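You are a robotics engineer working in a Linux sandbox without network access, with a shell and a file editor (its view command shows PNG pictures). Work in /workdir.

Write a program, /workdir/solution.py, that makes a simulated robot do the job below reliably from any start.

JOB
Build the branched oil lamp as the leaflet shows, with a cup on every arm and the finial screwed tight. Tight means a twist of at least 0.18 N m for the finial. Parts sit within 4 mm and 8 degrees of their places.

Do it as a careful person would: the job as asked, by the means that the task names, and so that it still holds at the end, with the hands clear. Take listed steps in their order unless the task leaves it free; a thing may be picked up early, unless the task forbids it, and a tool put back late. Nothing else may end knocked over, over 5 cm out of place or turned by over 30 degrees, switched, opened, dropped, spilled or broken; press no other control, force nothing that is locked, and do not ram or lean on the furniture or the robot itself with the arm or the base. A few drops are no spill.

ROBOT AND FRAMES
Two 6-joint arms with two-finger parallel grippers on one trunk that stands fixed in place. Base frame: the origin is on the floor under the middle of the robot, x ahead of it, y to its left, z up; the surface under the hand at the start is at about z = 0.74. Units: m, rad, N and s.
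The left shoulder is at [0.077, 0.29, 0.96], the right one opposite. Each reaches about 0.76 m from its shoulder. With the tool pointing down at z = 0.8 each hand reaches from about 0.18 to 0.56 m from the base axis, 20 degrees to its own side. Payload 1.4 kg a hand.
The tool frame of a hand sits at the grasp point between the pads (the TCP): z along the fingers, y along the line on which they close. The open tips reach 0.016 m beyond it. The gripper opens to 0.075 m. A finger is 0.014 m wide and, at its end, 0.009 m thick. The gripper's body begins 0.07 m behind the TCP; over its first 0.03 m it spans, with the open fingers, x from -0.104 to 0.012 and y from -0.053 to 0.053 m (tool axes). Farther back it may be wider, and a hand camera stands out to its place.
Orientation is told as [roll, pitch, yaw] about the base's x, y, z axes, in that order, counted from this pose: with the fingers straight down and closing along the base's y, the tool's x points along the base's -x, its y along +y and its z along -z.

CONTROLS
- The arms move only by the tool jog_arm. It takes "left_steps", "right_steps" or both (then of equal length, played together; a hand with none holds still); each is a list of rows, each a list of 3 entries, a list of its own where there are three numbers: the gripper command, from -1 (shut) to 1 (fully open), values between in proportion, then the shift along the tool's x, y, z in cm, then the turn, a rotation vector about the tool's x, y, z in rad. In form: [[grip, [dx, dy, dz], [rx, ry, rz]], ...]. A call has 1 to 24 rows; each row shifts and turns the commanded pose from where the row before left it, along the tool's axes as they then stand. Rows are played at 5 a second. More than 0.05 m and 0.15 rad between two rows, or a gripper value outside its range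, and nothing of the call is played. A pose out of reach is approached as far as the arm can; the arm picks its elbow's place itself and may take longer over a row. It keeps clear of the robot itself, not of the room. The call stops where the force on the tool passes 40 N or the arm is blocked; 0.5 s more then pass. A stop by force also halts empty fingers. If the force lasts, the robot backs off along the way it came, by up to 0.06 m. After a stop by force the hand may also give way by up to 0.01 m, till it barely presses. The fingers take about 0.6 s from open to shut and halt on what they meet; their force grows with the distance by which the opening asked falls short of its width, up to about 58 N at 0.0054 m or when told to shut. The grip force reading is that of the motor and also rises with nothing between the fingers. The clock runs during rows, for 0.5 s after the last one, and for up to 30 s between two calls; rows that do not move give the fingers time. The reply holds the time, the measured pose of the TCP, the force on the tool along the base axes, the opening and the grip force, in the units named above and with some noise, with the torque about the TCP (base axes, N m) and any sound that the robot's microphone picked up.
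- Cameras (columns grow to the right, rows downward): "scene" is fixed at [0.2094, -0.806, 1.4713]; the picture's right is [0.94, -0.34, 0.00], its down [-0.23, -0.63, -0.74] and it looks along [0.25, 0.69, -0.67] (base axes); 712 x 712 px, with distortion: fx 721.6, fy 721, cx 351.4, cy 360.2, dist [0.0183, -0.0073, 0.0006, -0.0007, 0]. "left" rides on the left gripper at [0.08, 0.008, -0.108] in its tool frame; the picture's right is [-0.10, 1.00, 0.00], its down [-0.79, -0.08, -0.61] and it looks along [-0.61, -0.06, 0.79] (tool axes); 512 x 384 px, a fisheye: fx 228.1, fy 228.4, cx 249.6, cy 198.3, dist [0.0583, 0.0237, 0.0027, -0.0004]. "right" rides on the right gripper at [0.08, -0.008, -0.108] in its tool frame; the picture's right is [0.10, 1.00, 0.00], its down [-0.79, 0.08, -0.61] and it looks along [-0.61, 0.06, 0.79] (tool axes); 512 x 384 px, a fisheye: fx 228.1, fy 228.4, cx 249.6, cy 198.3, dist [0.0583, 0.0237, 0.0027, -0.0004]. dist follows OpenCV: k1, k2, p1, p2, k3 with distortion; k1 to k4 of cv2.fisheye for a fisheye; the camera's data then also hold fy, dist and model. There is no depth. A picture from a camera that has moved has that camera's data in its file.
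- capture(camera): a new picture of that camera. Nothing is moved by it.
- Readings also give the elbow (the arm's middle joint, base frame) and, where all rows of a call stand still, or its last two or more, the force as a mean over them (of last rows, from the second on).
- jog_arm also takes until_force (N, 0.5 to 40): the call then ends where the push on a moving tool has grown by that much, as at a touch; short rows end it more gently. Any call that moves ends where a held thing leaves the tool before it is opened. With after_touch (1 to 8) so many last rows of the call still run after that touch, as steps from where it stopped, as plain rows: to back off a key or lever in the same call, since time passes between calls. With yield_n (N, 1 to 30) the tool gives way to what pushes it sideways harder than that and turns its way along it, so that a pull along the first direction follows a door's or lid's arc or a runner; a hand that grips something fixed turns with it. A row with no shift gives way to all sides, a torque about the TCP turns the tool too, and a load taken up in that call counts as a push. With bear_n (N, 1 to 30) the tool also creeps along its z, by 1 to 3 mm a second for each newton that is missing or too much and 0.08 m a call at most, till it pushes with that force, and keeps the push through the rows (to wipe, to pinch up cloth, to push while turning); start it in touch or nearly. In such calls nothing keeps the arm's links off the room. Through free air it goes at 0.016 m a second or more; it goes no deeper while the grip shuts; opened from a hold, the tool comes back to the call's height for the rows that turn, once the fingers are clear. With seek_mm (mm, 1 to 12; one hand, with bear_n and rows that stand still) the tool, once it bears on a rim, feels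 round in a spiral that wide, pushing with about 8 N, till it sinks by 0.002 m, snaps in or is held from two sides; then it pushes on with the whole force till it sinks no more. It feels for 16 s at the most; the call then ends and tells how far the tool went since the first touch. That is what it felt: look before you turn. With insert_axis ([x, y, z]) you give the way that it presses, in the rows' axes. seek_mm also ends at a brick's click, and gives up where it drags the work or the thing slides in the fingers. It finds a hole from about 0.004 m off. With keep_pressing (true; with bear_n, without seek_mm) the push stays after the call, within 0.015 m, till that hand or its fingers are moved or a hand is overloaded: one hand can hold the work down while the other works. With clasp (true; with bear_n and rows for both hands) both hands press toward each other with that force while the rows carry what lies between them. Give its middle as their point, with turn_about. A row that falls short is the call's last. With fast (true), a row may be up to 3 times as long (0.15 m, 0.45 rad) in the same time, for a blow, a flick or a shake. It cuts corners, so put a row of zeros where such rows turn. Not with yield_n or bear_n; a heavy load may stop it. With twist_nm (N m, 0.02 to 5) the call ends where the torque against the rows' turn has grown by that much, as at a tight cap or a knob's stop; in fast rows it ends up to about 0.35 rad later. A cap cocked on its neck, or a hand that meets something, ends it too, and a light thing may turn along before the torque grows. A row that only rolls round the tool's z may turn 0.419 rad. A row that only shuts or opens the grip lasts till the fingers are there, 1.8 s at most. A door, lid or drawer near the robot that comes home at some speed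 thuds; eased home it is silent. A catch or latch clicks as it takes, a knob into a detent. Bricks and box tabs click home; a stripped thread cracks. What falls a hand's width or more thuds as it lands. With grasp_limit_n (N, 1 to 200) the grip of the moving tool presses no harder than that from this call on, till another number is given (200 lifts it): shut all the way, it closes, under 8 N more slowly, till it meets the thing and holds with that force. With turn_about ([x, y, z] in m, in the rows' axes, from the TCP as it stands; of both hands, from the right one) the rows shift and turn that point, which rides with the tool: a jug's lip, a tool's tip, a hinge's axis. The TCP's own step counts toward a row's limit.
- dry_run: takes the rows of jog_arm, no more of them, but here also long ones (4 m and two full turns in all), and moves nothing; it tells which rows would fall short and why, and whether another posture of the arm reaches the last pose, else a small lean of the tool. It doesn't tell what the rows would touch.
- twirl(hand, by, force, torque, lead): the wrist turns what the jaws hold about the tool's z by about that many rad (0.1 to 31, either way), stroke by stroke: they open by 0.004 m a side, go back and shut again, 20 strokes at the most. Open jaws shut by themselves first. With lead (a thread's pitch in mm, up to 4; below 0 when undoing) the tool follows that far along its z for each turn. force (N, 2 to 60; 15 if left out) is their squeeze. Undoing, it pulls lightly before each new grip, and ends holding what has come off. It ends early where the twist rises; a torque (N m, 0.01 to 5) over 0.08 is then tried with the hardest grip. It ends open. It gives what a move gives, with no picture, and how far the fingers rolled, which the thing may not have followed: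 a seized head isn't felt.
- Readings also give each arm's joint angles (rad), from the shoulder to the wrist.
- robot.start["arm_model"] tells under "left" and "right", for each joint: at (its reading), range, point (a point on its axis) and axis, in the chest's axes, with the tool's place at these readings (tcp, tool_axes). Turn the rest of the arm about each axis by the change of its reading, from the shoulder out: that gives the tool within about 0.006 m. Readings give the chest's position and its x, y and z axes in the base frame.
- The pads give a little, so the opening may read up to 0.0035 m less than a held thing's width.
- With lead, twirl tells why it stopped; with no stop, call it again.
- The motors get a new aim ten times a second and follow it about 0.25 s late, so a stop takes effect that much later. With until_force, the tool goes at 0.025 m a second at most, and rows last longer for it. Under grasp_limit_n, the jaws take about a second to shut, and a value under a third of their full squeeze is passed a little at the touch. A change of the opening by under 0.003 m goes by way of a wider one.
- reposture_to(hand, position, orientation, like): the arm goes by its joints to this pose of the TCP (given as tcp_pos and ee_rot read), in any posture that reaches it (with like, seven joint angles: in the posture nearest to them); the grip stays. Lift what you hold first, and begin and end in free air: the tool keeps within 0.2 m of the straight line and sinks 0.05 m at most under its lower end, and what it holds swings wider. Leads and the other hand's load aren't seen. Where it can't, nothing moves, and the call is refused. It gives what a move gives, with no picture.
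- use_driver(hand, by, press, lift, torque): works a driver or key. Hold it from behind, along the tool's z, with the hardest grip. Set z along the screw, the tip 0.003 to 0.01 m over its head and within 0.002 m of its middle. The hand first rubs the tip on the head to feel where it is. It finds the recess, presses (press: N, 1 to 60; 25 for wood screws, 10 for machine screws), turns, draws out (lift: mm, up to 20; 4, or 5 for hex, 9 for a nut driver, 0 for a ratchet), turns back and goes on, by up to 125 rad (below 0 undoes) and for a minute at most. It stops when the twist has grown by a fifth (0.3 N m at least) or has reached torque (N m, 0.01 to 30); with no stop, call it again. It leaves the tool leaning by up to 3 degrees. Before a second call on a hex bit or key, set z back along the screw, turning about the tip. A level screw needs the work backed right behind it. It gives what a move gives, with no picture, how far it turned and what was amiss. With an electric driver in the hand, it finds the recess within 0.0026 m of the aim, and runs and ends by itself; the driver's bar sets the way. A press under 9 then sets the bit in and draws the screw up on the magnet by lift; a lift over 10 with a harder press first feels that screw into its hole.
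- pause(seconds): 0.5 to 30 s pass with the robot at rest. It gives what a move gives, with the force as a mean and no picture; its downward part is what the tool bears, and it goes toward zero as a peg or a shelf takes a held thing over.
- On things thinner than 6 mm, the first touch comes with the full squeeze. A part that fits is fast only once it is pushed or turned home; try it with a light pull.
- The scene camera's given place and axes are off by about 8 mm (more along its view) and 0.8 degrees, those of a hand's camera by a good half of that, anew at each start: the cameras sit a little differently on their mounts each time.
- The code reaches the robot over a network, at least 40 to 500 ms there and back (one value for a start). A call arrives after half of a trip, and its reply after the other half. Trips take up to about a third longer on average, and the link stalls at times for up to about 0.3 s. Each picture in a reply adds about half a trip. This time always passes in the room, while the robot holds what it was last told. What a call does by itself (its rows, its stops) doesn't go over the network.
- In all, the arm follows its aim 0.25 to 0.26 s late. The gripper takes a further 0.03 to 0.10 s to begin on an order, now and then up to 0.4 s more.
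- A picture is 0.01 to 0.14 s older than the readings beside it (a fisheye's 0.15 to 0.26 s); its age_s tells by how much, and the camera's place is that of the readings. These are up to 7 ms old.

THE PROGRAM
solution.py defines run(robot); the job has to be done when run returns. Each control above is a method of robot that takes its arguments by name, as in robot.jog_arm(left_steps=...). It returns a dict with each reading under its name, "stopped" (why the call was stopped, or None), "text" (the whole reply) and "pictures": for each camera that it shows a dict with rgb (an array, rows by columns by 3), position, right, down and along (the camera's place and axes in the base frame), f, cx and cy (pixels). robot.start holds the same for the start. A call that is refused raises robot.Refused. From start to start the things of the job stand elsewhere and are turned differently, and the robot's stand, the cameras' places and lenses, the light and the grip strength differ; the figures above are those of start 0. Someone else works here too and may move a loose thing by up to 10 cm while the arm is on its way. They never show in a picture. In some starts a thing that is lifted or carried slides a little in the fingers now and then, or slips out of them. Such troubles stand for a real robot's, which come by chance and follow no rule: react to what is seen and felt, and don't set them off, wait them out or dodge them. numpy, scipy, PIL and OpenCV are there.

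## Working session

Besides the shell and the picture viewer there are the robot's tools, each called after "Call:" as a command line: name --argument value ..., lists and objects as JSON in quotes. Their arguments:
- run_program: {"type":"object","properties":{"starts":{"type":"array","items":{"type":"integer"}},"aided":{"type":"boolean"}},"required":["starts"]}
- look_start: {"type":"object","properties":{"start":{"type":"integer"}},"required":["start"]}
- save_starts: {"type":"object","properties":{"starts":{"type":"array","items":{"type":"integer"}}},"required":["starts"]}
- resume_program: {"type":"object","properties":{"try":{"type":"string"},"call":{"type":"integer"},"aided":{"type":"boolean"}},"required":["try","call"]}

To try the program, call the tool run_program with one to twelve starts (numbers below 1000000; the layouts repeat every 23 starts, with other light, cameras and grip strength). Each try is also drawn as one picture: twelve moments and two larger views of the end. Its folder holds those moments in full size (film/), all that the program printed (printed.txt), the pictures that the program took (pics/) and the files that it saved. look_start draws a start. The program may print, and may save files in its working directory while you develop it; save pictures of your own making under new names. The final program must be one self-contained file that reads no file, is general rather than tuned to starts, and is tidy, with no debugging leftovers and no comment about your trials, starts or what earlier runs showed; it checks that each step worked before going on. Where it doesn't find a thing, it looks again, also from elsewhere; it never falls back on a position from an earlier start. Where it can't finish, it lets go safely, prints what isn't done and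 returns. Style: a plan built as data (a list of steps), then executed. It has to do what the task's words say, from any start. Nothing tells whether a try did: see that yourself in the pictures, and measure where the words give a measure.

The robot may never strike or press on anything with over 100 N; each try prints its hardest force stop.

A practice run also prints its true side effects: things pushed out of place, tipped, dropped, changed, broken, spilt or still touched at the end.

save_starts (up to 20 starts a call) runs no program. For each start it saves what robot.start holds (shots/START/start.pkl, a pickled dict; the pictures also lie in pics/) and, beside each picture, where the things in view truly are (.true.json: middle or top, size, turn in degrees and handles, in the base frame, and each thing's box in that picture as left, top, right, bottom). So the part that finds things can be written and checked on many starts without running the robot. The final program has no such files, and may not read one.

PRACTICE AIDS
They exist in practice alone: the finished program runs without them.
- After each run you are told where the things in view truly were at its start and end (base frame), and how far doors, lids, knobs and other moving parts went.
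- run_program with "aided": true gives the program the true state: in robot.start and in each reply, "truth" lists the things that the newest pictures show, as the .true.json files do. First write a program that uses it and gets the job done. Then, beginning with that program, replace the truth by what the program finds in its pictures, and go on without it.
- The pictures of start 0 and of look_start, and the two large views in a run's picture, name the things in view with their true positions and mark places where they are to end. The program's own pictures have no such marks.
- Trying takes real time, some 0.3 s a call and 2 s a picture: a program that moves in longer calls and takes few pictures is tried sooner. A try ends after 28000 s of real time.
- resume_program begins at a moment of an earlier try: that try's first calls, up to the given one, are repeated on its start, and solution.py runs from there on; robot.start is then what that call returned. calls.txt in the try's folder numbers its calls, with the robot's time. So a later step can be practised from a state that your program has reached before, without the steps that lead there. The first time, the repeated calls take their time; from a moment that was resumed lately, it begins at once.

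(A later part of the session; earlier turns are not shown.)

View /workdir/v/m.png

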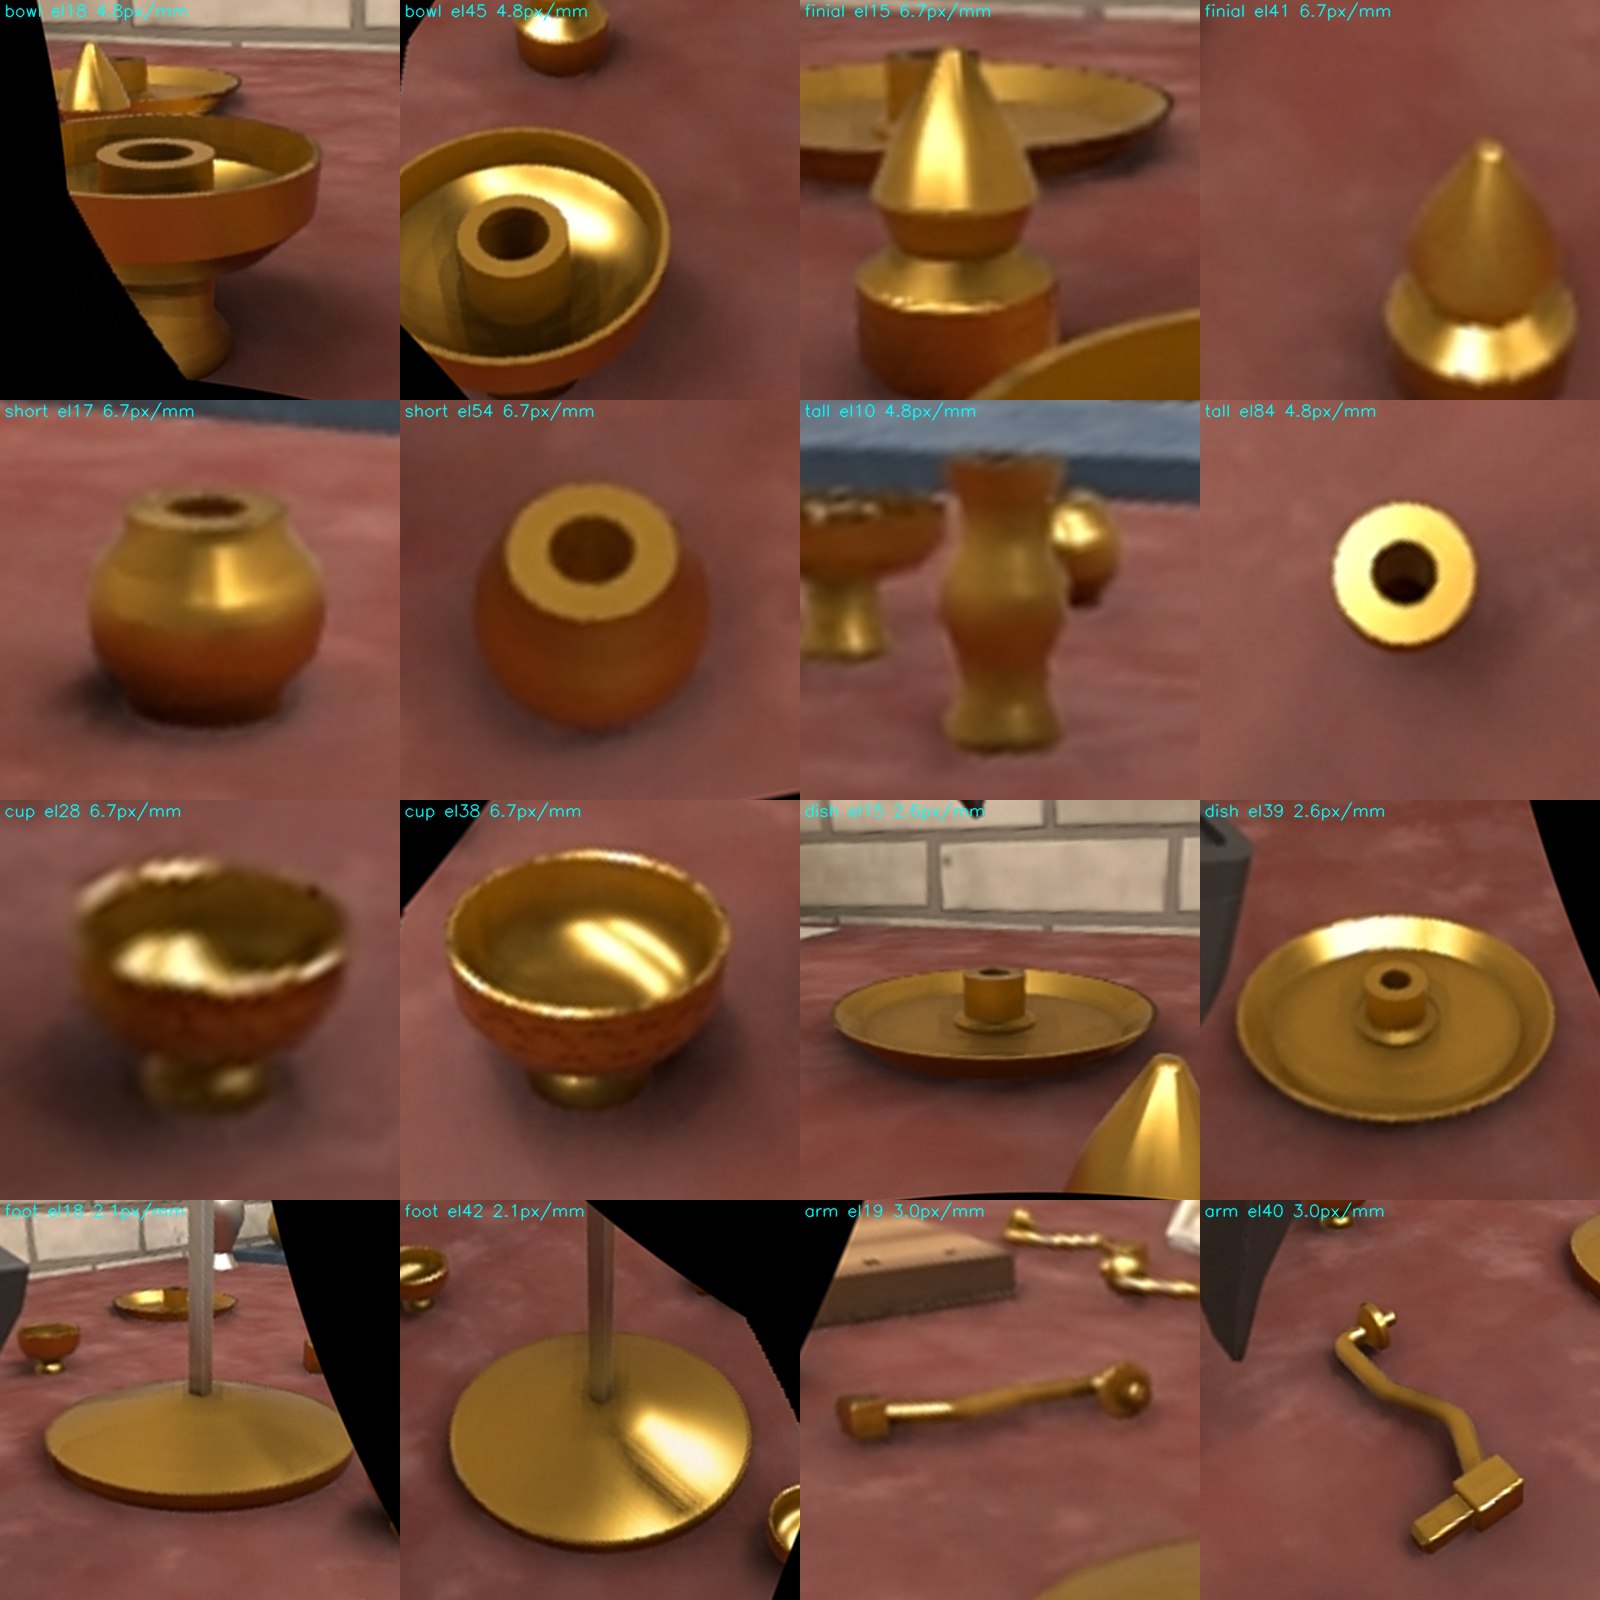

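```bash
cd /workdir; ls; wc -l src/*.py exp/*.py *.py
```

```text
build.sh
crops.py
dev.py
exp
mont.py
pics
runs
shots
solution.py
src
start0
study1.py
study2.py
study3.py
study4.py
study5.py
study6.py
v
  129 src/cam.py
    7 src/head.py
  138 src/kin.py
  216 src/table.py
   51 exp/base0.py
   37 exp/e1.py
   37 exp/e2.py
   22 crops.py
    7 dev.py
   14 mont.py
  289 solution.py
   69 study1.py
   25 study2.py
   37 study3.py
   28 study4.py
   26 study5.py
   37 study6.py
 1169 total
```

```bash
cd /workdir; cat src/head.py src/kin.py src/cam.py
```

```text
import numpy as np
import cv2
from numpy.lib.stride_tricks import sliding_window_view
from scipy import fft, ndimage, sparse
from scipy.optimize import least_squares
from scipy.sparse.linalg import spsolve
from scipy.spatial.transform import Rotation


# ---------------------------------------------------------------- poses

EX, EY, EZ = np.eye(3)
DOWN = np.diag([-1.0, 1.0, -1.0])        # tool axes with the fingers straight down
TABLE = 0.74


def unit(v):
    v = np.asarray(v, float)
    return v / np.linalg.norm(v, axis=-1, keepdims=True)


def wrap(a):
    return (a + np.pi) % (2 * np.pi) - np.pi


def rot(v):
    """Rotation matrix of a rotation vector."""
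    return cv2.Rodrigues(np.asarray(v, float).reshape(3, 1))[0]


def rotvec(R):
    return Rotation.from_matrix(R).as_rotvec()


def spin(axis, angle):
    """Rotation(s) about the x, y or z axis (0, 1, 2); angle may be an array."""
    angle = np.asarray(angle, float)
    c, s = np.cos(angle), np.sin(angle)
    R = np.zeros(angle.shape + (3, 3))
    i, j = (axis + 1) % 3, (axis + 2) % 3
    R[..., axis, axis] = 1
    R[..., i, i] = R[..., j, j] = c
    R[..., j, i], R[..., i, j] = s, -s
    return R


def pose(R=None, p=(0, 0, 0)):
    R = np.eye(3) if R is None else np.asarray(R, float)
    p = np.asarray(p, float)
    T = np.zeros(np.broadcast_shapes(R.shape[:-2], p.shape[:-1]) + (4, 4))
    T[..., :3, :3], T[..., :3, 3], T[..., 3, 3] = R, p, 1
    return T


def shift(x=0.0, y=0.0, z=0.0):
    return pose(p=(x, y, z))


def inv(T):
    Rt = np.swapaxes(T[..., :3, :3], -1, -2)
    return pose(Rt, -(Rt @ T[..., :3, 3:])[..., 0])


def apply(T, points):
    return np.asarray(points, float) @ np.swapaxes(T[..., :3, :3], -1, -2) + (
        T[:3, 3] if T.ndim == 2 else T[..., None, :3, 3])


def moved(T, d):
    """The pose T shifted by d along the base axes."""
    T = T.copy()
    T[..., :3, 3] += d
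    return T


def twist(x):
    """Pose from six numbers: a shift and a rotation vector."""
    return pose(rot(x[3:6]), x[:3])


def untwist(T):
    return np.r_[T[:3, 3], rotvec(T[:3, :3])]


def gap(A, B):
    """Distance and angle between two poses."""
    d = untwist(inv(A) @ B)
    return np.linalg.norm(d[:3]), np.linalg.norm(d[3:])


def between(A, B, s):
    return A @ twist(s * untwist(inv(A) @ B))


# ---------------------------------------------------------------- kinematics

SIDES = ('left', 'right')
SIGN = {'left': 1.0, 'right': -1.0}
Q_LOW = np.array([-2.583, -1.535, 0.035, -1.535, 0.035, -2.059])
Q_HIGH = np.array([3.019, 2.059, 3.054, 1.535, 3.106, 2.059])
UPPER_ARM, FOREARM, WRIST_DROP = 0.264, np.array([0.245, 0.0, 0.06]), 0.074
WRIST_IN_TOOL = np.array([-0.044, 0.0, -0.1663])


def shoulder(side):
    return np.array([0.06, 0.3 * SIGN[side], 0.96])


def link_frames(side, q):
    """Poses of the six links (the last one is the tool) for joint angles q (..., 6)."""
    q, s = np.asarray(q, float), SIGN[side]
    f1 = pose(spin(2, -s * q[..., 0]), shoulder(side))
    f2 = f1 @ pose(spin(1, q[..., 1]), (0.02, 0, 0))
    f3 = f2 @ pose(spin(1, q[..., 2] - np.pi / 2), (0, 0, UPPER_ARM))
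    f4 = f3 @ pose(spin(1, q[..., 3] - np.pi / 2), FOREARM)
    f5 = f4 @ pose(spin(0, s * (q[..., 4] - np.pi / 2)), (0, 0, -WRIST_DROP))
    f6 = f5 @ pose(spin(2, s * q[..., 5]) @ DOWN) @ pose(p=-WRIST_IN_TOOL)
    return f1, f2, f3, f4, f5, f6


def forward(side, q):
    return link_frames(side, q)[5]


def inverse(side, T):
    """Joint angles for tool poses T (..., 4, 4), and how far (rad) they keep from the joints' ends."""
    s, R = SIGN[side], T[..., :3, :3]
    w = T[..., :3, 3] + R @ WRIST_IN_TOOL - shoulder(side)
    azimuth = np.arctan2(w[..., 1], w[..., 0])
    M = spin(2, -azimuth) @ R @ DOWN
    pitch = np.arctan2(M[..., 0, 2], M[..., 2, 2])
    sway = -np.arcsin(np.clip(M[..., 1, 2], -1, 1))
    roll = np.arctan2(M[..., 1, 0], M[..., 1, 1])
    u = np.hypot(w[..., 0], w[..., 1]) - 0.02 + WRIST_DROP * np.sin(pitch)
    v = w[..., 2] + WRIST_DROP * np.cos(pitch)
    a, b = UPPER_ARM, np.linalg.norm(FOREARM)
    cosine = (u * u + v * v - a * a - b * b) / (2 * a * b)
    bend = np.arccos(np.clip(cosine, -1, 1))
    lean = np.arctan2(u, v) - np.arctan2(b * np.sin(bend), a + b * np.cos(bend))
    elbow = bend + np.arctan2(FOREARM[2], FOREARM[0])
    q = np.stack([-s * azimuth, lean, elbow, wrap(pitch - lean - elbow + np.pi),
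                  np.pi / 2 + s * sway, s * roll], -1)
    room = np.minimum(q - Q_LOW, Q_HIGH - q).min(-1)
    room = np.minimum(room, np.where(cosine < 1, bend - 0.3, -0.3 - (cosine - 1)))
    return q, room


# ---------------------------------------------------------------- cameras

class Lens:
    """Projection between camera coordinates and pixels, for both lens models."""

    def __init__(self, picture):
        self.f = np.array([picture['f'], picture.get('fy', picture['f'])], float)
        self.c = np.array([picture['cx'], picture['cy']], float)
        self.k = np.array(picture.get('dist', np.zeros(5)), float)
        self.fisheye = picture.get('model') == 'fisheye'
        self.height, self.width = picture['rgb'].shape[:2]
        self._grid = None

    def project(self, X):
        x, y, z = X[..., 0], X[..., 1], X[..., 2]
        k = self.k
        if self.fisheye:
            r = np.sqrt(x * x + y * y) + 1e-12
            t = np.minimum(np.arctan2(r, z), 1.6)
            t2 = t * t
            s = t * (1 + t2 * (k[0] + t2 * (k[1] + t2 * (k[2] + t2 * k[3])))) / r
            u, v = x * s, y * s
        else:
            z = np.maximum(z, 1e-3)
            x, y = np.clip(x / z, -1.5, 1.5), np.clip(y / z, -1.5, 1.5)
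            r2 = x * x + y * y
            s = 1 + r2 * (k[0] + r2 * (k[1] + r2 * k[4]))
            u = x * s + 2 * k[2] * x * y + k[3] * (r2 + 2 * x * x)
            v = y * s + 2 * k[3] * x * y + k[2] * (r2 + 2 * y * y)
        return np.stack([u * self.f[0] + self.c[0], v * self.f[1] + self.c[1]], -1)

    def rays(self, uv):
        d = (np.asarray(uv, float) - self.c) / self.f
        k = self.k
        if self.fisheye:
            r = np.linalg.norm(d, axis=-1) + 1e-12
            t = r.copy()
            for _ in range(8):
                t2 = t * t
                t -= (t * (1 + t2 * (k[0] + t2 * (k[1] + t2 * (k[2] + t2 * k[3])))) - r) / (
                    1 + t2 * (3 * k[0] + t2 * (5 * k[1] + t2 * (7 * k[2] + t2 * 9 * k[3]))))
            return np.concatenate([d * (np.sin(t) / r)[..., None], np.cos(t)[..., None]], -1)
        X = np.concatenate([d, np.ones(d.shape[:-1] + (1,))], -1)
        for _ in range(5):
            X[..., :2] += d - (self.project(X) - self.c) / self.f
        return unit(X)

    @property
    def grid(self):
        """The ray of every pixel."""
        if self._grid is None:
            self._grid = self.rays(np.stack(np.meshgrid(np.arange(self.width), np.arange(self.height)), -1))
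        return self._grid


def stated_pose(picture):
    u, _, vt = np.linalg.svd(np.c_[picture['right'], picture['down'], picture['along']])
    return pose(u @ vt, picture['position'])


def pixel_rates(lens, X):
    """How the pixels of camera-frame points X move as the points do: (N, 2, 3)."""
    base = lens.project(X)
    return base, np.stack([(lens.project(X + 1e-6 * e) - base) * 1e6 for e in np.eye(3)], -1)


def point_rates(X):
    """How points X move under a small twist of their frame: (N, 3, 6)."""
    J = np.zeros((len(X), 3, 6))
    J[:, :, :3] = np.eye(3)
    J[:, :, 3:] = np.cross(np.eye(3)[None], X[:, None, :]).transpose(0, 2, 1)
    return J


def spread(millimetres, degrees):
    """Information matrix of a pose that is known to so many mm and degrees."""
    sigma = np.r_[np.broadcast_to(millimetres, 3) * 1e-3, np.radians(np.broadcast_to(degrees, 3))]
    return np.diag(sigma ** -2.0)


def loosened(information, millimetres, degrees):
    return np.linalg.inv(np.linalg.inv(information) + np.linalg.inv(spread(millimetres, degrees)))


class View:
    """A picture with its camera's pose and what its colours show."""

    def __init__(self, picture, camera, side=None):
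        self.lens, self.camera, self.side = Lens(picture), camera, side
        self.information = spread(15, 3)
        self.rgb = np.asarray(picture['rgb'])
        self.hidden = np.zeros(self.rgb.shape[:2], bool)
        self.tint = None
        self.marks = None

    def ratios(self, blur=0.0):
        """Log of red over green and of green over blue, counted from the table's colour."""
        rgb = self.rgb.astype(np.float32)
        light = np.log((cv2.GaussianBlur(rgb, (0, 0), blur) if blur else rgb) + 4)
        red, yellow = light[..., 0] - light[..., 1], light[..., 1] - light[..., 2]
        if self.tint is None:
            reddish = (red > 0.35) & (yellow < 0.3) & (rgb[..., 0] > 50)
            enough = reddish.sum() > 2000
            self.tint = (np.median(red[reddish]), np.median(yellow[reddish])) if enough else (0.5, 0.13)
        return red - self.tint[0], yellow - self.tint[1]

    def table(self):
        red, yellow = self.ratios(0.8)
        return (np.abs(red) < 0.15) & (np.abs(yellow) < 0.09) & (self.rgb[..., 0] > 45) & ~self.hidden

    def pixels(self, points):
        return self.lens.project(apply(inv(self.camera), points))

    def sample(self, image, points, outside=0):
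        """The image's values where the points lie in the picture."""
        uv = self.pixels(points).reshape(-1, 2)
        return sample(image, uv, outside).reshape(np.shape(points)[:-1] + image.shape[2:])


def sample(image, uv, outside=0):
    """Bilinear samples of an image at any number of pixels (N, 2)."""
    n = len(uv)
    padded = np.zeros((-(-max(n, 1) // 1024) * 1024, 2), np.float32)
    padded[:n] = uv
    out = cv2.remap(image, padded.reshape(-1, 1024, 2), None, cv2.INTER_LINEAR,
                    borderMode=cv2.BORDER_CONSTANT, borderValue=outside)
    return out.reshape((-1,) + image.shape[2:])[:n]
```

```bash
cd /workdir; cat src/table.py; cat dev.py study6.py crops.py build.sh exp/base0.py
```

```text
# ---------------------------------------------------------------- the table's mottling as a map

class TableMap:
    """A mosaic of the table top, by which a picture tells where its camera truly is."""
    CORNER, CELL, SHAPE, TILE = np.array([0.12, -0.88]), 0.001, (720, 1600), 8

    def __init__(self):
        self.total = np.zeros(self.SHAPE, np.float32)
        self.weight = np.zeros(self.SHAPE, np.float32)
        self.texture = np.zeros(self.SHAPE, np.float32)

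    def points(self, cells):
        cells = np.asarray(cells, float)
        return np.concatenate([self.CORNER + cells * self.CELL, np.full(cells.shape[:-1] + (1,), TABLE)], -1)

    def flatten(self, view, camera):
        """The picture laid on the table: the window it covers, its texture, and the worth of each cell."""
        t = self.TILE
        rows, cols = np.meshgrid(*(np.arange(n // t) * t + (t - 1) / 2 for n in self.SHAPE), indexing='ij')
        X = apply(inv(camera), self.points(np.stack([rows, cols], -1)))
        uv = view.lens.project(X).astype(np.float32)
        grain = (X * X).sum(-1) / max(camera[2, 3] - TABLE, 0.01) / view.lens.f[0]
        bare = cv2.erode(view.table().astype(np.uint8), np.ones((5, 5), np.uint8))
        i, j = np.nonzero(cv2.remap(bare, uv, None, cv2.INTER_NEAREST) * (grain < 0.0035))
        if len(i) < 20:
            return None
        box = np.s_[max(i.min() - 2, 0):i.max() + 3, max(j.min() - 2, 0):j.max() + 3]
        window = tuple(slice(b.start * t, b.start * t + n * t) for b, n in zip(box, grain[box].shape))
        uv = cv2.resize(uv[box], None, fx=t, fy=t, interpolation=cv2.INTER_LINEAR)
        grain = cv2.resize(grain[box].astype(np.float32), None, fx=t, fy=t)
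        shade = cv2.GaussianBlur(np.log(view.rgb[..., 1:].sum(-1, dtype=np.float32) + 8), (0, 0), 0.6)
        shade = cv2.remap(shade, uv, None, cv2.INTER_LINEAR)
        seen = cv2.remap(bare, uv, None, cv2.INTER_NEAREST) * (grain < 0.0035).astype(np.uint8)
        seen = cv2.erode(seen, np.ones((5, 5), np.uint8)).astype(np.float32)
        fine, coarse = (cv2.GaussianBlur(shade * seen, (0, 0), s) / (cv2.GaussianBlur(seen, (0, 0), s) + 1e-4)
                        for s in (1.3, 5.0))
        return window, np.clip(fine - coarse, -0.08, 0.08) * seen, seen / (grain * 1000 + 1) ** 4

    def add(self, view):
        flat = self.flatten(view, view.camera)
        if flat:
            window, texture, worth = flat
            self.total[window] += texture * worth
            self.weight[window] += worth
            self.texture[window] = self.total[window] / (self.weight[window] + 1e-9)

    def match(self, view, camera, half, reach, step, likeness=0.5, most=260):
        """Patches of the mosaic found again in the picture: their cells and their pixels."""
        flat = self.flatten(view, camera)
        if not flat:
            return np.zeros((0, 2), int), np.zeros((0, 2))
        window, texture, worth = flat
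        known, corner, rim = self.texture[window], np.array([w.start for w in window]), half + reach
        shared = cv2.blur(((worth > 0) & (self.weight[window] > 0)).astype(np.float32), (2 * half + 1,) * 2)
        first = -corner % step
        cells = np.argwhere(shared[first[0]::step, first[1]::step] > 0.55) * step + first
        cells = cells[::1 + len(cells) // most]
        if not len(cells):
            return cells, np.zeros((0, 2))
        side, span = 2 * half + 1, 2 * reach + 1
        size, n = (fft.next_fast_len(2 * rim + 1, True),) * 2, np.arange(len(cells))
        energy = cv2.boxFilter(texture * texture, -1, (side, side), normalize=False, borderType=cv2.BORDER_CONSTANT)
        patch, area, energy = (sliding_window_view(np.pad(image, r), (2 * r + 1,) * 2)[cells[:, 0], cells[:, 1]]
                               for image, r in ((known, half), (texture, rim), (energy, reach)))
        c = fft.irfft2(fft.rfft2(area, size) * np.conj(fft.rfft2(patch, size)), size)[:, :span, :span]
        c /= np.sqrt(np.maximum(energy, 1e-3) * (patch * patch).sum((1, 2), keepdims=True) + 1e-9)
        peak = np.stack(np.unravel_index(c.reshape(len(c), -1).argmax(1), (span, span)), -1)
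        a, b = np.clip(peak, 1, span - 2).T
        top = c[n, a, b]
        fraction = [(lo - hi) / (2 * (lo + hi) - 4 * top - 1e-9)
                    for lo, hi in ((c[n, a - 1, b], c[n, a + 1, b]), (c[n, a, b - 1], c[n, a, b + 1]))]
        good = (top > likeness) & (peak[:, 0] == a) & (peak[:, 1] == b)
        found = self.points((cells + corner + peak - reach + np.transpose(fraction))[good])
        return cells[good] + corner, view.lens.project(apply(inv(camera), found))

    def locate(self, view, wide=False):
        """Corrects the view's camera pose by the mosaic; tells whether that worked."""
        stages = ((24, 48, 32, 6.0), (20, 12, 24, 1.5)) if wide else ((18, 9, 20, 1.5),)
        camera = view.camera
        for half, reach, step, slack in stages + ((14, 3, 16, 0.4),):
            cells, uv = self.match(view, camera, half, reach, step)
            if len(cells) < 10:
                return False
            for scale in (4 * slack, 2 * slack, slack, slack, slack):
                X = apply(inv(camera), self.points(cells))
                at, rates = pixel_rates(view.lens, X)
                J, miss = -rates @ point_rates(X), at - uv
                weight = 1 / (1 + (miss ** 2).sum(1) / scale ** 2) ** 2 / 0.5 ** 2
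                H = np.einsum('n,nia,nib->ab', weight, J, J) + view.information
                pull = np.einsum('n,nia,ni->a', weight, J, miss) + view.information @ untwist(inv(view.camera) @ camera)
                camera = camera @ twist(-np.linalg.solve(H, pull))
        good = np.linalg.norm(miss, axis=1) < 0.8
        if good.sum() < max(10, 0.4 * len(good)):
            return False
        view.camera, view.information, view.marks = camera, loosened(H, 0.15, 0.03), (cells[good], uv[good])
        return True

    def adjust(self, views):
        """Bundle adjustment of the views' cameras and of the table's patches that they share."""
        matches = [self.match(v, v.camera, 14, 4, 24, likeness=0.6, most=10000) for v in views]
        owner = np.concatenate([np.full(len(cells), k) for k, (cells, _) in enumerate(matches)])
        uv = np.vstack([m[1] for m in matches])
        cells, patch = np.unique(np.vstack([m[0] for m in matches]), axis=0, return_inverse=True)
        patch, points, n = patch.ravel(), self.points(cells), len(views)
        cameras = np.array([v.camera for v in views])
        columns = np.c_[owner[:, None] * 6 + np.arange(6), 6 * n + patch[:, None] * 2 + np.arange(2)]
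        for scale in (1.0, 1.0, 0.5, 0.3, 0.3, 0.3):
            back = inv(cameras)[owner]
            X = np.einsum('nij,nj->ni', back[:, :3, :3], points[patch]) + back[:, :3, 3]
            at, rates = pixel_rates(views[0].lens, X)
            weight = 1 / np.sqrt(1 + ((at - uv) ** 2).sum(1) / scale ** 2)
            J = np.concatenate([-rates @ point_rates(X), (rates @ back[:, :3, :3])[..., :2]], -1)
            J = sparse.csr_matrix(((J * weight[:, None, None]).ravel(),
                                   (np.repeat(np.arange(2 * len(X)), 8), np.repeat(columns, 2, 0).ravel())),
                                  shape=(2 * len(X), 6 * n + 2 * len(points)))
            step = -spsolve((J.T @ J + 30 * sparse.eye(J.shape[1])).tocsc(), J.T @ ((at - uv) * weight[:, None]).ravel())
            cameras = cameras @ np.array([twist(x) for x in step[:6 * n].reshape(n, 6)])
            points[:, :2] += step[6 * n:].reshape(-1, 2)
        for view, camera in zip(views, cameras):
            view.camera = camera


# ---------------------------------------------------------------- where the hand truly is

MOUNT = {'left': twist(np.array([0.0801, 0.0078, -0.1075, -0.4972, -0.5468, 1.6012])),
         'right': twist(np.array([0.0799, -0.0082, -0.1078, -0.5345, -0.4838, 1.4146]))}
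LINK_MASSES = ((1, 1.2, (0, 0, 0.13)), (2, 1.0, (0.12, 0, 0.05)), (3, 0.45, (0.04, 0, -0.06)),
               (4, 0.4, (0, 0, -0.03)), (5, 0.7, (-0.044, 0, -0.09)))


def gravity_torques(side, q):
    frames, s = link_frames(side, q), SIGN[side]
    axes = [-s * frames[0][..., :3, 2]] + [f[..., :3, 1] for f in frames[1:4]] + [s * frames[4][..., :3, 0]]
    torque = np.zeros(np.shape(q))
    for link, mass, centre in LINK_MASSES:
        at = frames[link][..., :3, :3] @ np.array(centre, float) + frames[link][..., :3, 3]
        for j in range(1, min(link, 4) + 1):
            arm = at - frames[j][..., :3, 3]
            torque[..., j] += 9.81 * mass * (arm[..., 0] * axes[j][..., 1] - arm[..., 1] * axes[j][..., 0])
    return torque


class Linkage:
    """The true pose of a hand and its camera, from the motors' readings.

    Its numbers: the joints' offsets, the lean of the arm's base, the camera's seat, and each joint's
    sag under weight, play under weight and play against the way it last turned."""
    DEG, MM = np.radians(1), 0.001
    USUAL = np.r_[np.zeros(18), np.array([0, .04, .02, .2, .03, 0, 0, 0, 0, .2, .13, 0, -.11, -.01, -.01, -.02, -.04, -.03]) * DEG]
    DOUBT = np.r_[np.array([.5, .7, .7, 3, 1.5, 1.5]) * DEG, [3 * MM] * 3, np.array([.7, 1.2, .3]) * DEG,
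                  [4 * MM] * 3, [.6 * DEG] * 3,
                  np.array([.001, .03, .05, .08, .06, .001, .001, .001, .001, .1, .07, .001, .04, .02, .02, .03, .03, .02]) * DEG]

    def __init__(self, side):
        self.side, self.numbers, self.sightings = side, self.USUAL.copy(), []

    def base(self, x):
        return shift(*shoulder(self.side)) @ twist(x[6:12]) @ shift(*-shoulder(self.side))

    def bend(self, q, way, x, torque=None):
        torque = gravity_torques(self.side, q) if torque is None else torque
        return x[:6] + x[18:24] * torque + x[24:30] * np.tanh(torque / 0.15) + x[30:] * way

    def tool(self, q, way):
        x = self.numbers
        return self.base(x) @ forward(self.side, q + self.bend(q, way, x))

    def joints(self, tool, way=0.0):
        """The readings at which the hand truly stands at this pose, and their room."""
        x = self.numbers
        q, room = inverse(self.side, inv(self.base(x)) @ tool)
        return q - self.bend(q, way, x), room

    @property
    def mount(self):
        return MOUNT[self.side] @ twist(self.numbers[12:18])

    def misfit(self, x, cameras, q, way, torque):
        """How the cameras of the sightings differ from the model's, in units of its usual error."""
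        model = self.base(x) @ forward(self.side, q + self.bend(q, way, x, torque)) @ MOUNT[self.side] @ twist(x[12:18])
        turn = Rotation.from_matrix(cameras[:, :3, :3] @ np.swapaxes(model[:, :3, :3], 1, 2)).as_rotvec()
        return np.c_[(cameras[:, :3, 3] - model[:, :3, 3]) / 0.0005, turn / 0.0015].ravel()

    def record(self):
        cameras = np.array([v.camera for v in self.sightings])
        q, way = np.array([v.q for v in self.sightings]), np.array([v.way for v in self.sightings])
        return cameras, q, way, gravity_torques(self.side, q)

    def refit(self):
        record = self.record()
        start = (self.numbers - self.USUAL) / self.DOUBT
        fit = least_squares(lambda y: np.r_[self.misfit(self.USUAL + y * self.DOUBT, *record), y], start,
                            loss='soft_l1', f_scale=2.0, max_nfev=6)
        self.numbers = self.USUAL + fit.x * self.DOUBT


def calibrate(linkages):
    """Fits both linkages to their sightings, and shifts, turns and scales the sightings to suit."""
    records, middle = [k.record() for k in linkages], np.array([0.45, 0, TABLE])

    def regauged(cameras, g):
        out = cameras.copy()
        out[:, :3, 3] = (out[:, :3, 3] - middle) * (1 + 0.03 * g[3])
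        return pose(spin(2, 0.05 * g[2]), middle + [0.03 * g[0], 0.03 * g[1], 0]) @ out

    def misfit(y):
        return np.concatenate([k.misfit(k.USUAL + x * k.DOUBT, regauged(r[0], y), *r[1:])
                               for k, r, x in zip(linkages, records, y[4:].reshape(2, -1))] + [y])

    y = least_squares(misfit, np.zeros(4 + 2 * len(Linkage.USUAL)), loss='soft_l1', f_scale=2.0, max_nfev=25).x
    for k, r, x in zip(linkages, records, y[4:].reshape(2, -1)):
        k.numbers = k.USUAL + x * k.DOUBT
        for view, camera in zip(k.sightings, regauged(r[0], y)):
            view.camera = camera
import sys,pickle,json,time,os
sys.path.insert(0,'/workdir')
for f in os.environ.get('MODS','head kin cam table').split():
    exec(compile(open(f'/workdir/src/{f}.py').read(),f'/workdir/src/{f}.py','exec'))
from mont import mont
np.set_printoptions(precision=4,suppress=True,linewidth=170)
U=np.array([1000]*3+[57.3]*3)
exec(open('/workdir/dev.py').read())
def load(path):
    L=pickle.load(open(path,'rb')); V=[]; last={}
    for l in L:
        if l['cam']=='scene': continue
        s=l['side']; q=inverse(s,l['T'])[0]; v=View(l['pic'],l['T']@MOUNT[s],s); v.q=q
        v.way=np.clip((q-last.get(s,q))/0.004,-1,1); last[s]=q; v.l=l; V.append(v)
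    return V
def boot(S,K):
    M=TableMap(); M.add(S[0]); done=[S[0]]
    for _ in range(2):
        for v in S:
            if v not in done and M.locate(v,wide=True): M.add(v); done.append(v)
    for rnd in range(2):
        M.adjust(done)
        for s in SIDES: K[s].sightings=[v for v in done if v.side==s]
        calibrate([K[s] for s in SIDES]); M=TableMap()
        for v in done: M.add(v)
    return M,done
if __name__=='__main__':
    s=sys.argv[1]; V=load(f'runs/005_start{s}/log.pkl'); K={s:Linkage(s) for s in SIDES}
    S=[]
    for side in SIDES:
        c=[v for v in V if v.side==side and v.l['tag']=='rand']; c.sort(key=lambda v:-v.table().sum()*(v.camera[2,3]-TABLE)**2); S+=c[:11]
    t0=time.time(); M,done=boot(S,K); print('boot',time.time()-t0,len(done))
    for side in SIDES: print(K[side].numbers[:6]*57.3,K[side].numbers[6:12]*U,K[side].numbers[12:18]*U)
    E=[];t0=time.time();bad=0
    for v in V:
        if v in S: continue
        k=K[v.side]; v.camera=C=k.tool(v.q,v.way)@k.mount; v.information=spread(2,0.4)
        if M.locate(v): 
            E.append(np.r_[v.camera[:3,3]-C[:3,3],rotvec(v.camera[:3,:3]@C[:3,:3].T)]*U); k.sightings.append(v)
            if len(k.sightings)%5==0: k.refit()
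        else: bad+=1
    print('per view',(time.time()-t0)/len(E),'failed',bad,'of',len(E),'\nrms',np.sqrt(np.mean(np.square(E),0)),'max',np.abs(E).max(0))
    for side in SIDES: print(K[side].numbers[:6]*57.3,K[side].numbers[6:12]*U,K[side].numbers[12:18]*U,'\n   ',K[side].numbers[18:]*57.3)
    pickle.dump([(v.l,v.camera,v.marks is not None,v.camera@inv(K[v.side].mount)) for v in V],open(f'v/reg{s}.pkl','wb'))
def views_of(s):
    V=[]
    for l,C,ok,T in pickle.load(open(f'v/reg{s}.pkl','rb')):
        if ok: v=View(l['pic'],C,l['side']); v.l=l; v.tool=T; v.width=l['width']; V.append(v)
    return V
def rect(v,c,half,px=400,up=EZ):
    z=unit(c-v.camera[:3,3]); y=-unit(up-z*(z@up)); x=np.cross(y,z)
    u,w=np.meshgrid(*[(np.arange(px)-px/2+.5)*2*half/px]*2)
    uv=v.pixels(c+u[...,None]*x+w[...,None]*y).astype(np.float32)
    im=cv2.remap(v.rgb,uv,None,cv2.INTER_CUBIC)
    def to(P):
        d=P-v.camera[:3,3]; d=d*(np.linalg.norm(c-v.camera[:3,3])/(d@z))[...,None]
        return np.stack([d@x,d@y],-1)*px/2/half+px/2-.5
    return im,to,np.degrees(np.arcsin(-z[2]))
def best(V,c,r,n,elev=(0,90)):
    out=[]
    for v in V:
        d=c-v.camera[:3,3]; D=np.linalg.norm(d); uv=v.pixels(c[None])[0]; rp=r/D*228; e=np.degrees(np.arcsin(-d[2]/D))
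        if not(rp<uv[0]<512-rp and rp<uv[1] and elev[0]<e<elev[1]) or np.hypot(*(uv-[250,198]))>280-rp: continue
        if uv[1]+rp>175+max(0,abs(uv[0]-250)-70)*1.0 : continue
        out.append((D,id(v),v))
    return [v for _,_,v in sorted(out)[:n]]
#!/bin/bash
cd /workdir; cat "$@" > solution.py; python3 -c "import ast;ast.parse(open('/workdir/solution.py').read())"
import pickle, time
LOG=[]
def reading(r, side):
    return pose(Rotation.from_euler('xyz', r[side + '_ee_rot']).as_matrix() @ DOWN, r[side + '_tcp_pos'])
CAM={'left':twist(np.array([0.0799,0.0078,-0.1072,-0.497,-0.5477,1.6012])),'right':twist(np.array([0.0797,-0.008,-0.1079,-0.5338,-0.4838,1.415]))}
def tool(pitch=0,yaw=0,p=(0,0,0),roll=0):
    return pose(spin(2,np.radians(yaw))@spin(1,-np.radians(pitch))@spin(0,np.radians(roll))@DOWN,p)
class H:
    def __init__(s,robot,side):
        s.robot,s.side,s.grip=robot,side,1.0; s.take(robot.start); s.cmd=s.T.copy()
    def take(s,r):
        s.r=r; s.T=reading(r,s.side); s.q=np.delete(r[s.side+'_joint angles'],2); s.width=r[s.side+'_width']; s.F=np.array(r[s.side+'_contact_force'])
    def play(s,poses,hold=0,**kw):
        rows=[];C=s.cmd; cs=[]
        for P in poses:
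            d=untwist(inv(C)@P); rows.append([s.grip,list(100*d[:3]),list(d[3:])]); C=P; cs.append(P)
        for i in range(hold): rows.append([s.grip,[0,0,0],[0,0,0]]); cs.append(C)
        for i in range(0,len(rows),24):
            r=s.robot.jog_arm(**{s.side+'_steps':rows[i:i+24]},**kw); s.take(r); s.cmd=cs[min(i+23,len(cs)-1)]
            if r['stopped']:
                print('stopped',r['stopped']); s.cmd=s.T.copy(); break
        return r
    def line(s,T,step=0.04,**kw):
        d,a=gap(s.cmd,T); n=int(max(d/step,a/0.13))+1
        return s.play([between(s.cmd,T,(i+1)/n) for i in range(n)],**kw)
    def joint(s,T,**kw):
        q0,_=inverse(s.side,s.cmd); q1,room=inverse(s.side,T)
        if room<0: print('UNREACHABLE',room,q1); return None
        n=1
        while True:
            P=forward(s.side,q0+np.linspace(0,1,n+1)[:,None]*(q1-q0))
            if all(gap(P[i],P[i+1])[0]<0.045 and gap(P[i],P[i+1])[1]<0.14 for i in range(n)): break
            n+=1
        return s.play(list(P[1:]),**kw)
    def fix(s,T,n=1):
        for i in range(n): s.play([T@inv(s.T)@s.cmd])
    def over(s,T,z=0.9):
        if inverse(s.side,T)[1]<0: print('UNREACHABLE',T[:3,3],inverse(s.side,T)); return False
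        if s.cmd[2,3]<z-0.005: s.joint(moved(s.cmd,(0,0,z-s.cmd[2,3])))
        if T[2,3]<z-0.005: s.joint(moved(T,(0,0,z-T[2,3])))
        s.joint(T); return True
    def setgrip(s,g,**kw):
        s.grip=g; return s.play([s.cmd],hold=1,**kw)
    def snap(s,tag='',cam=None):
        r=s.robot.capture(camera=cam or s.side); p=r['pictures'][cam or s.side]
        LOG.append(dict(tag=tag,side=s.side,cam=cam or s.side,pic=p,T=s.T.copy(),cmd=s.cmd.copy(),q=s.q.copy(),width=s.width,F=s.F,truth=r.get('truth'),r={k:v for k,v in s.r.items() if k not in('pictures','truth')}))
        return r
def save():
    pickle.dump(LOG,open('log.pkl','wb'))
def from_cam(side,pitch,yaw,c,roll=0):
    T=tool(pitch,yaw,roll=roll); T[:3,3]=np.array(c)-T[:3,:3]@CAM[side][:3,3]; return T
```

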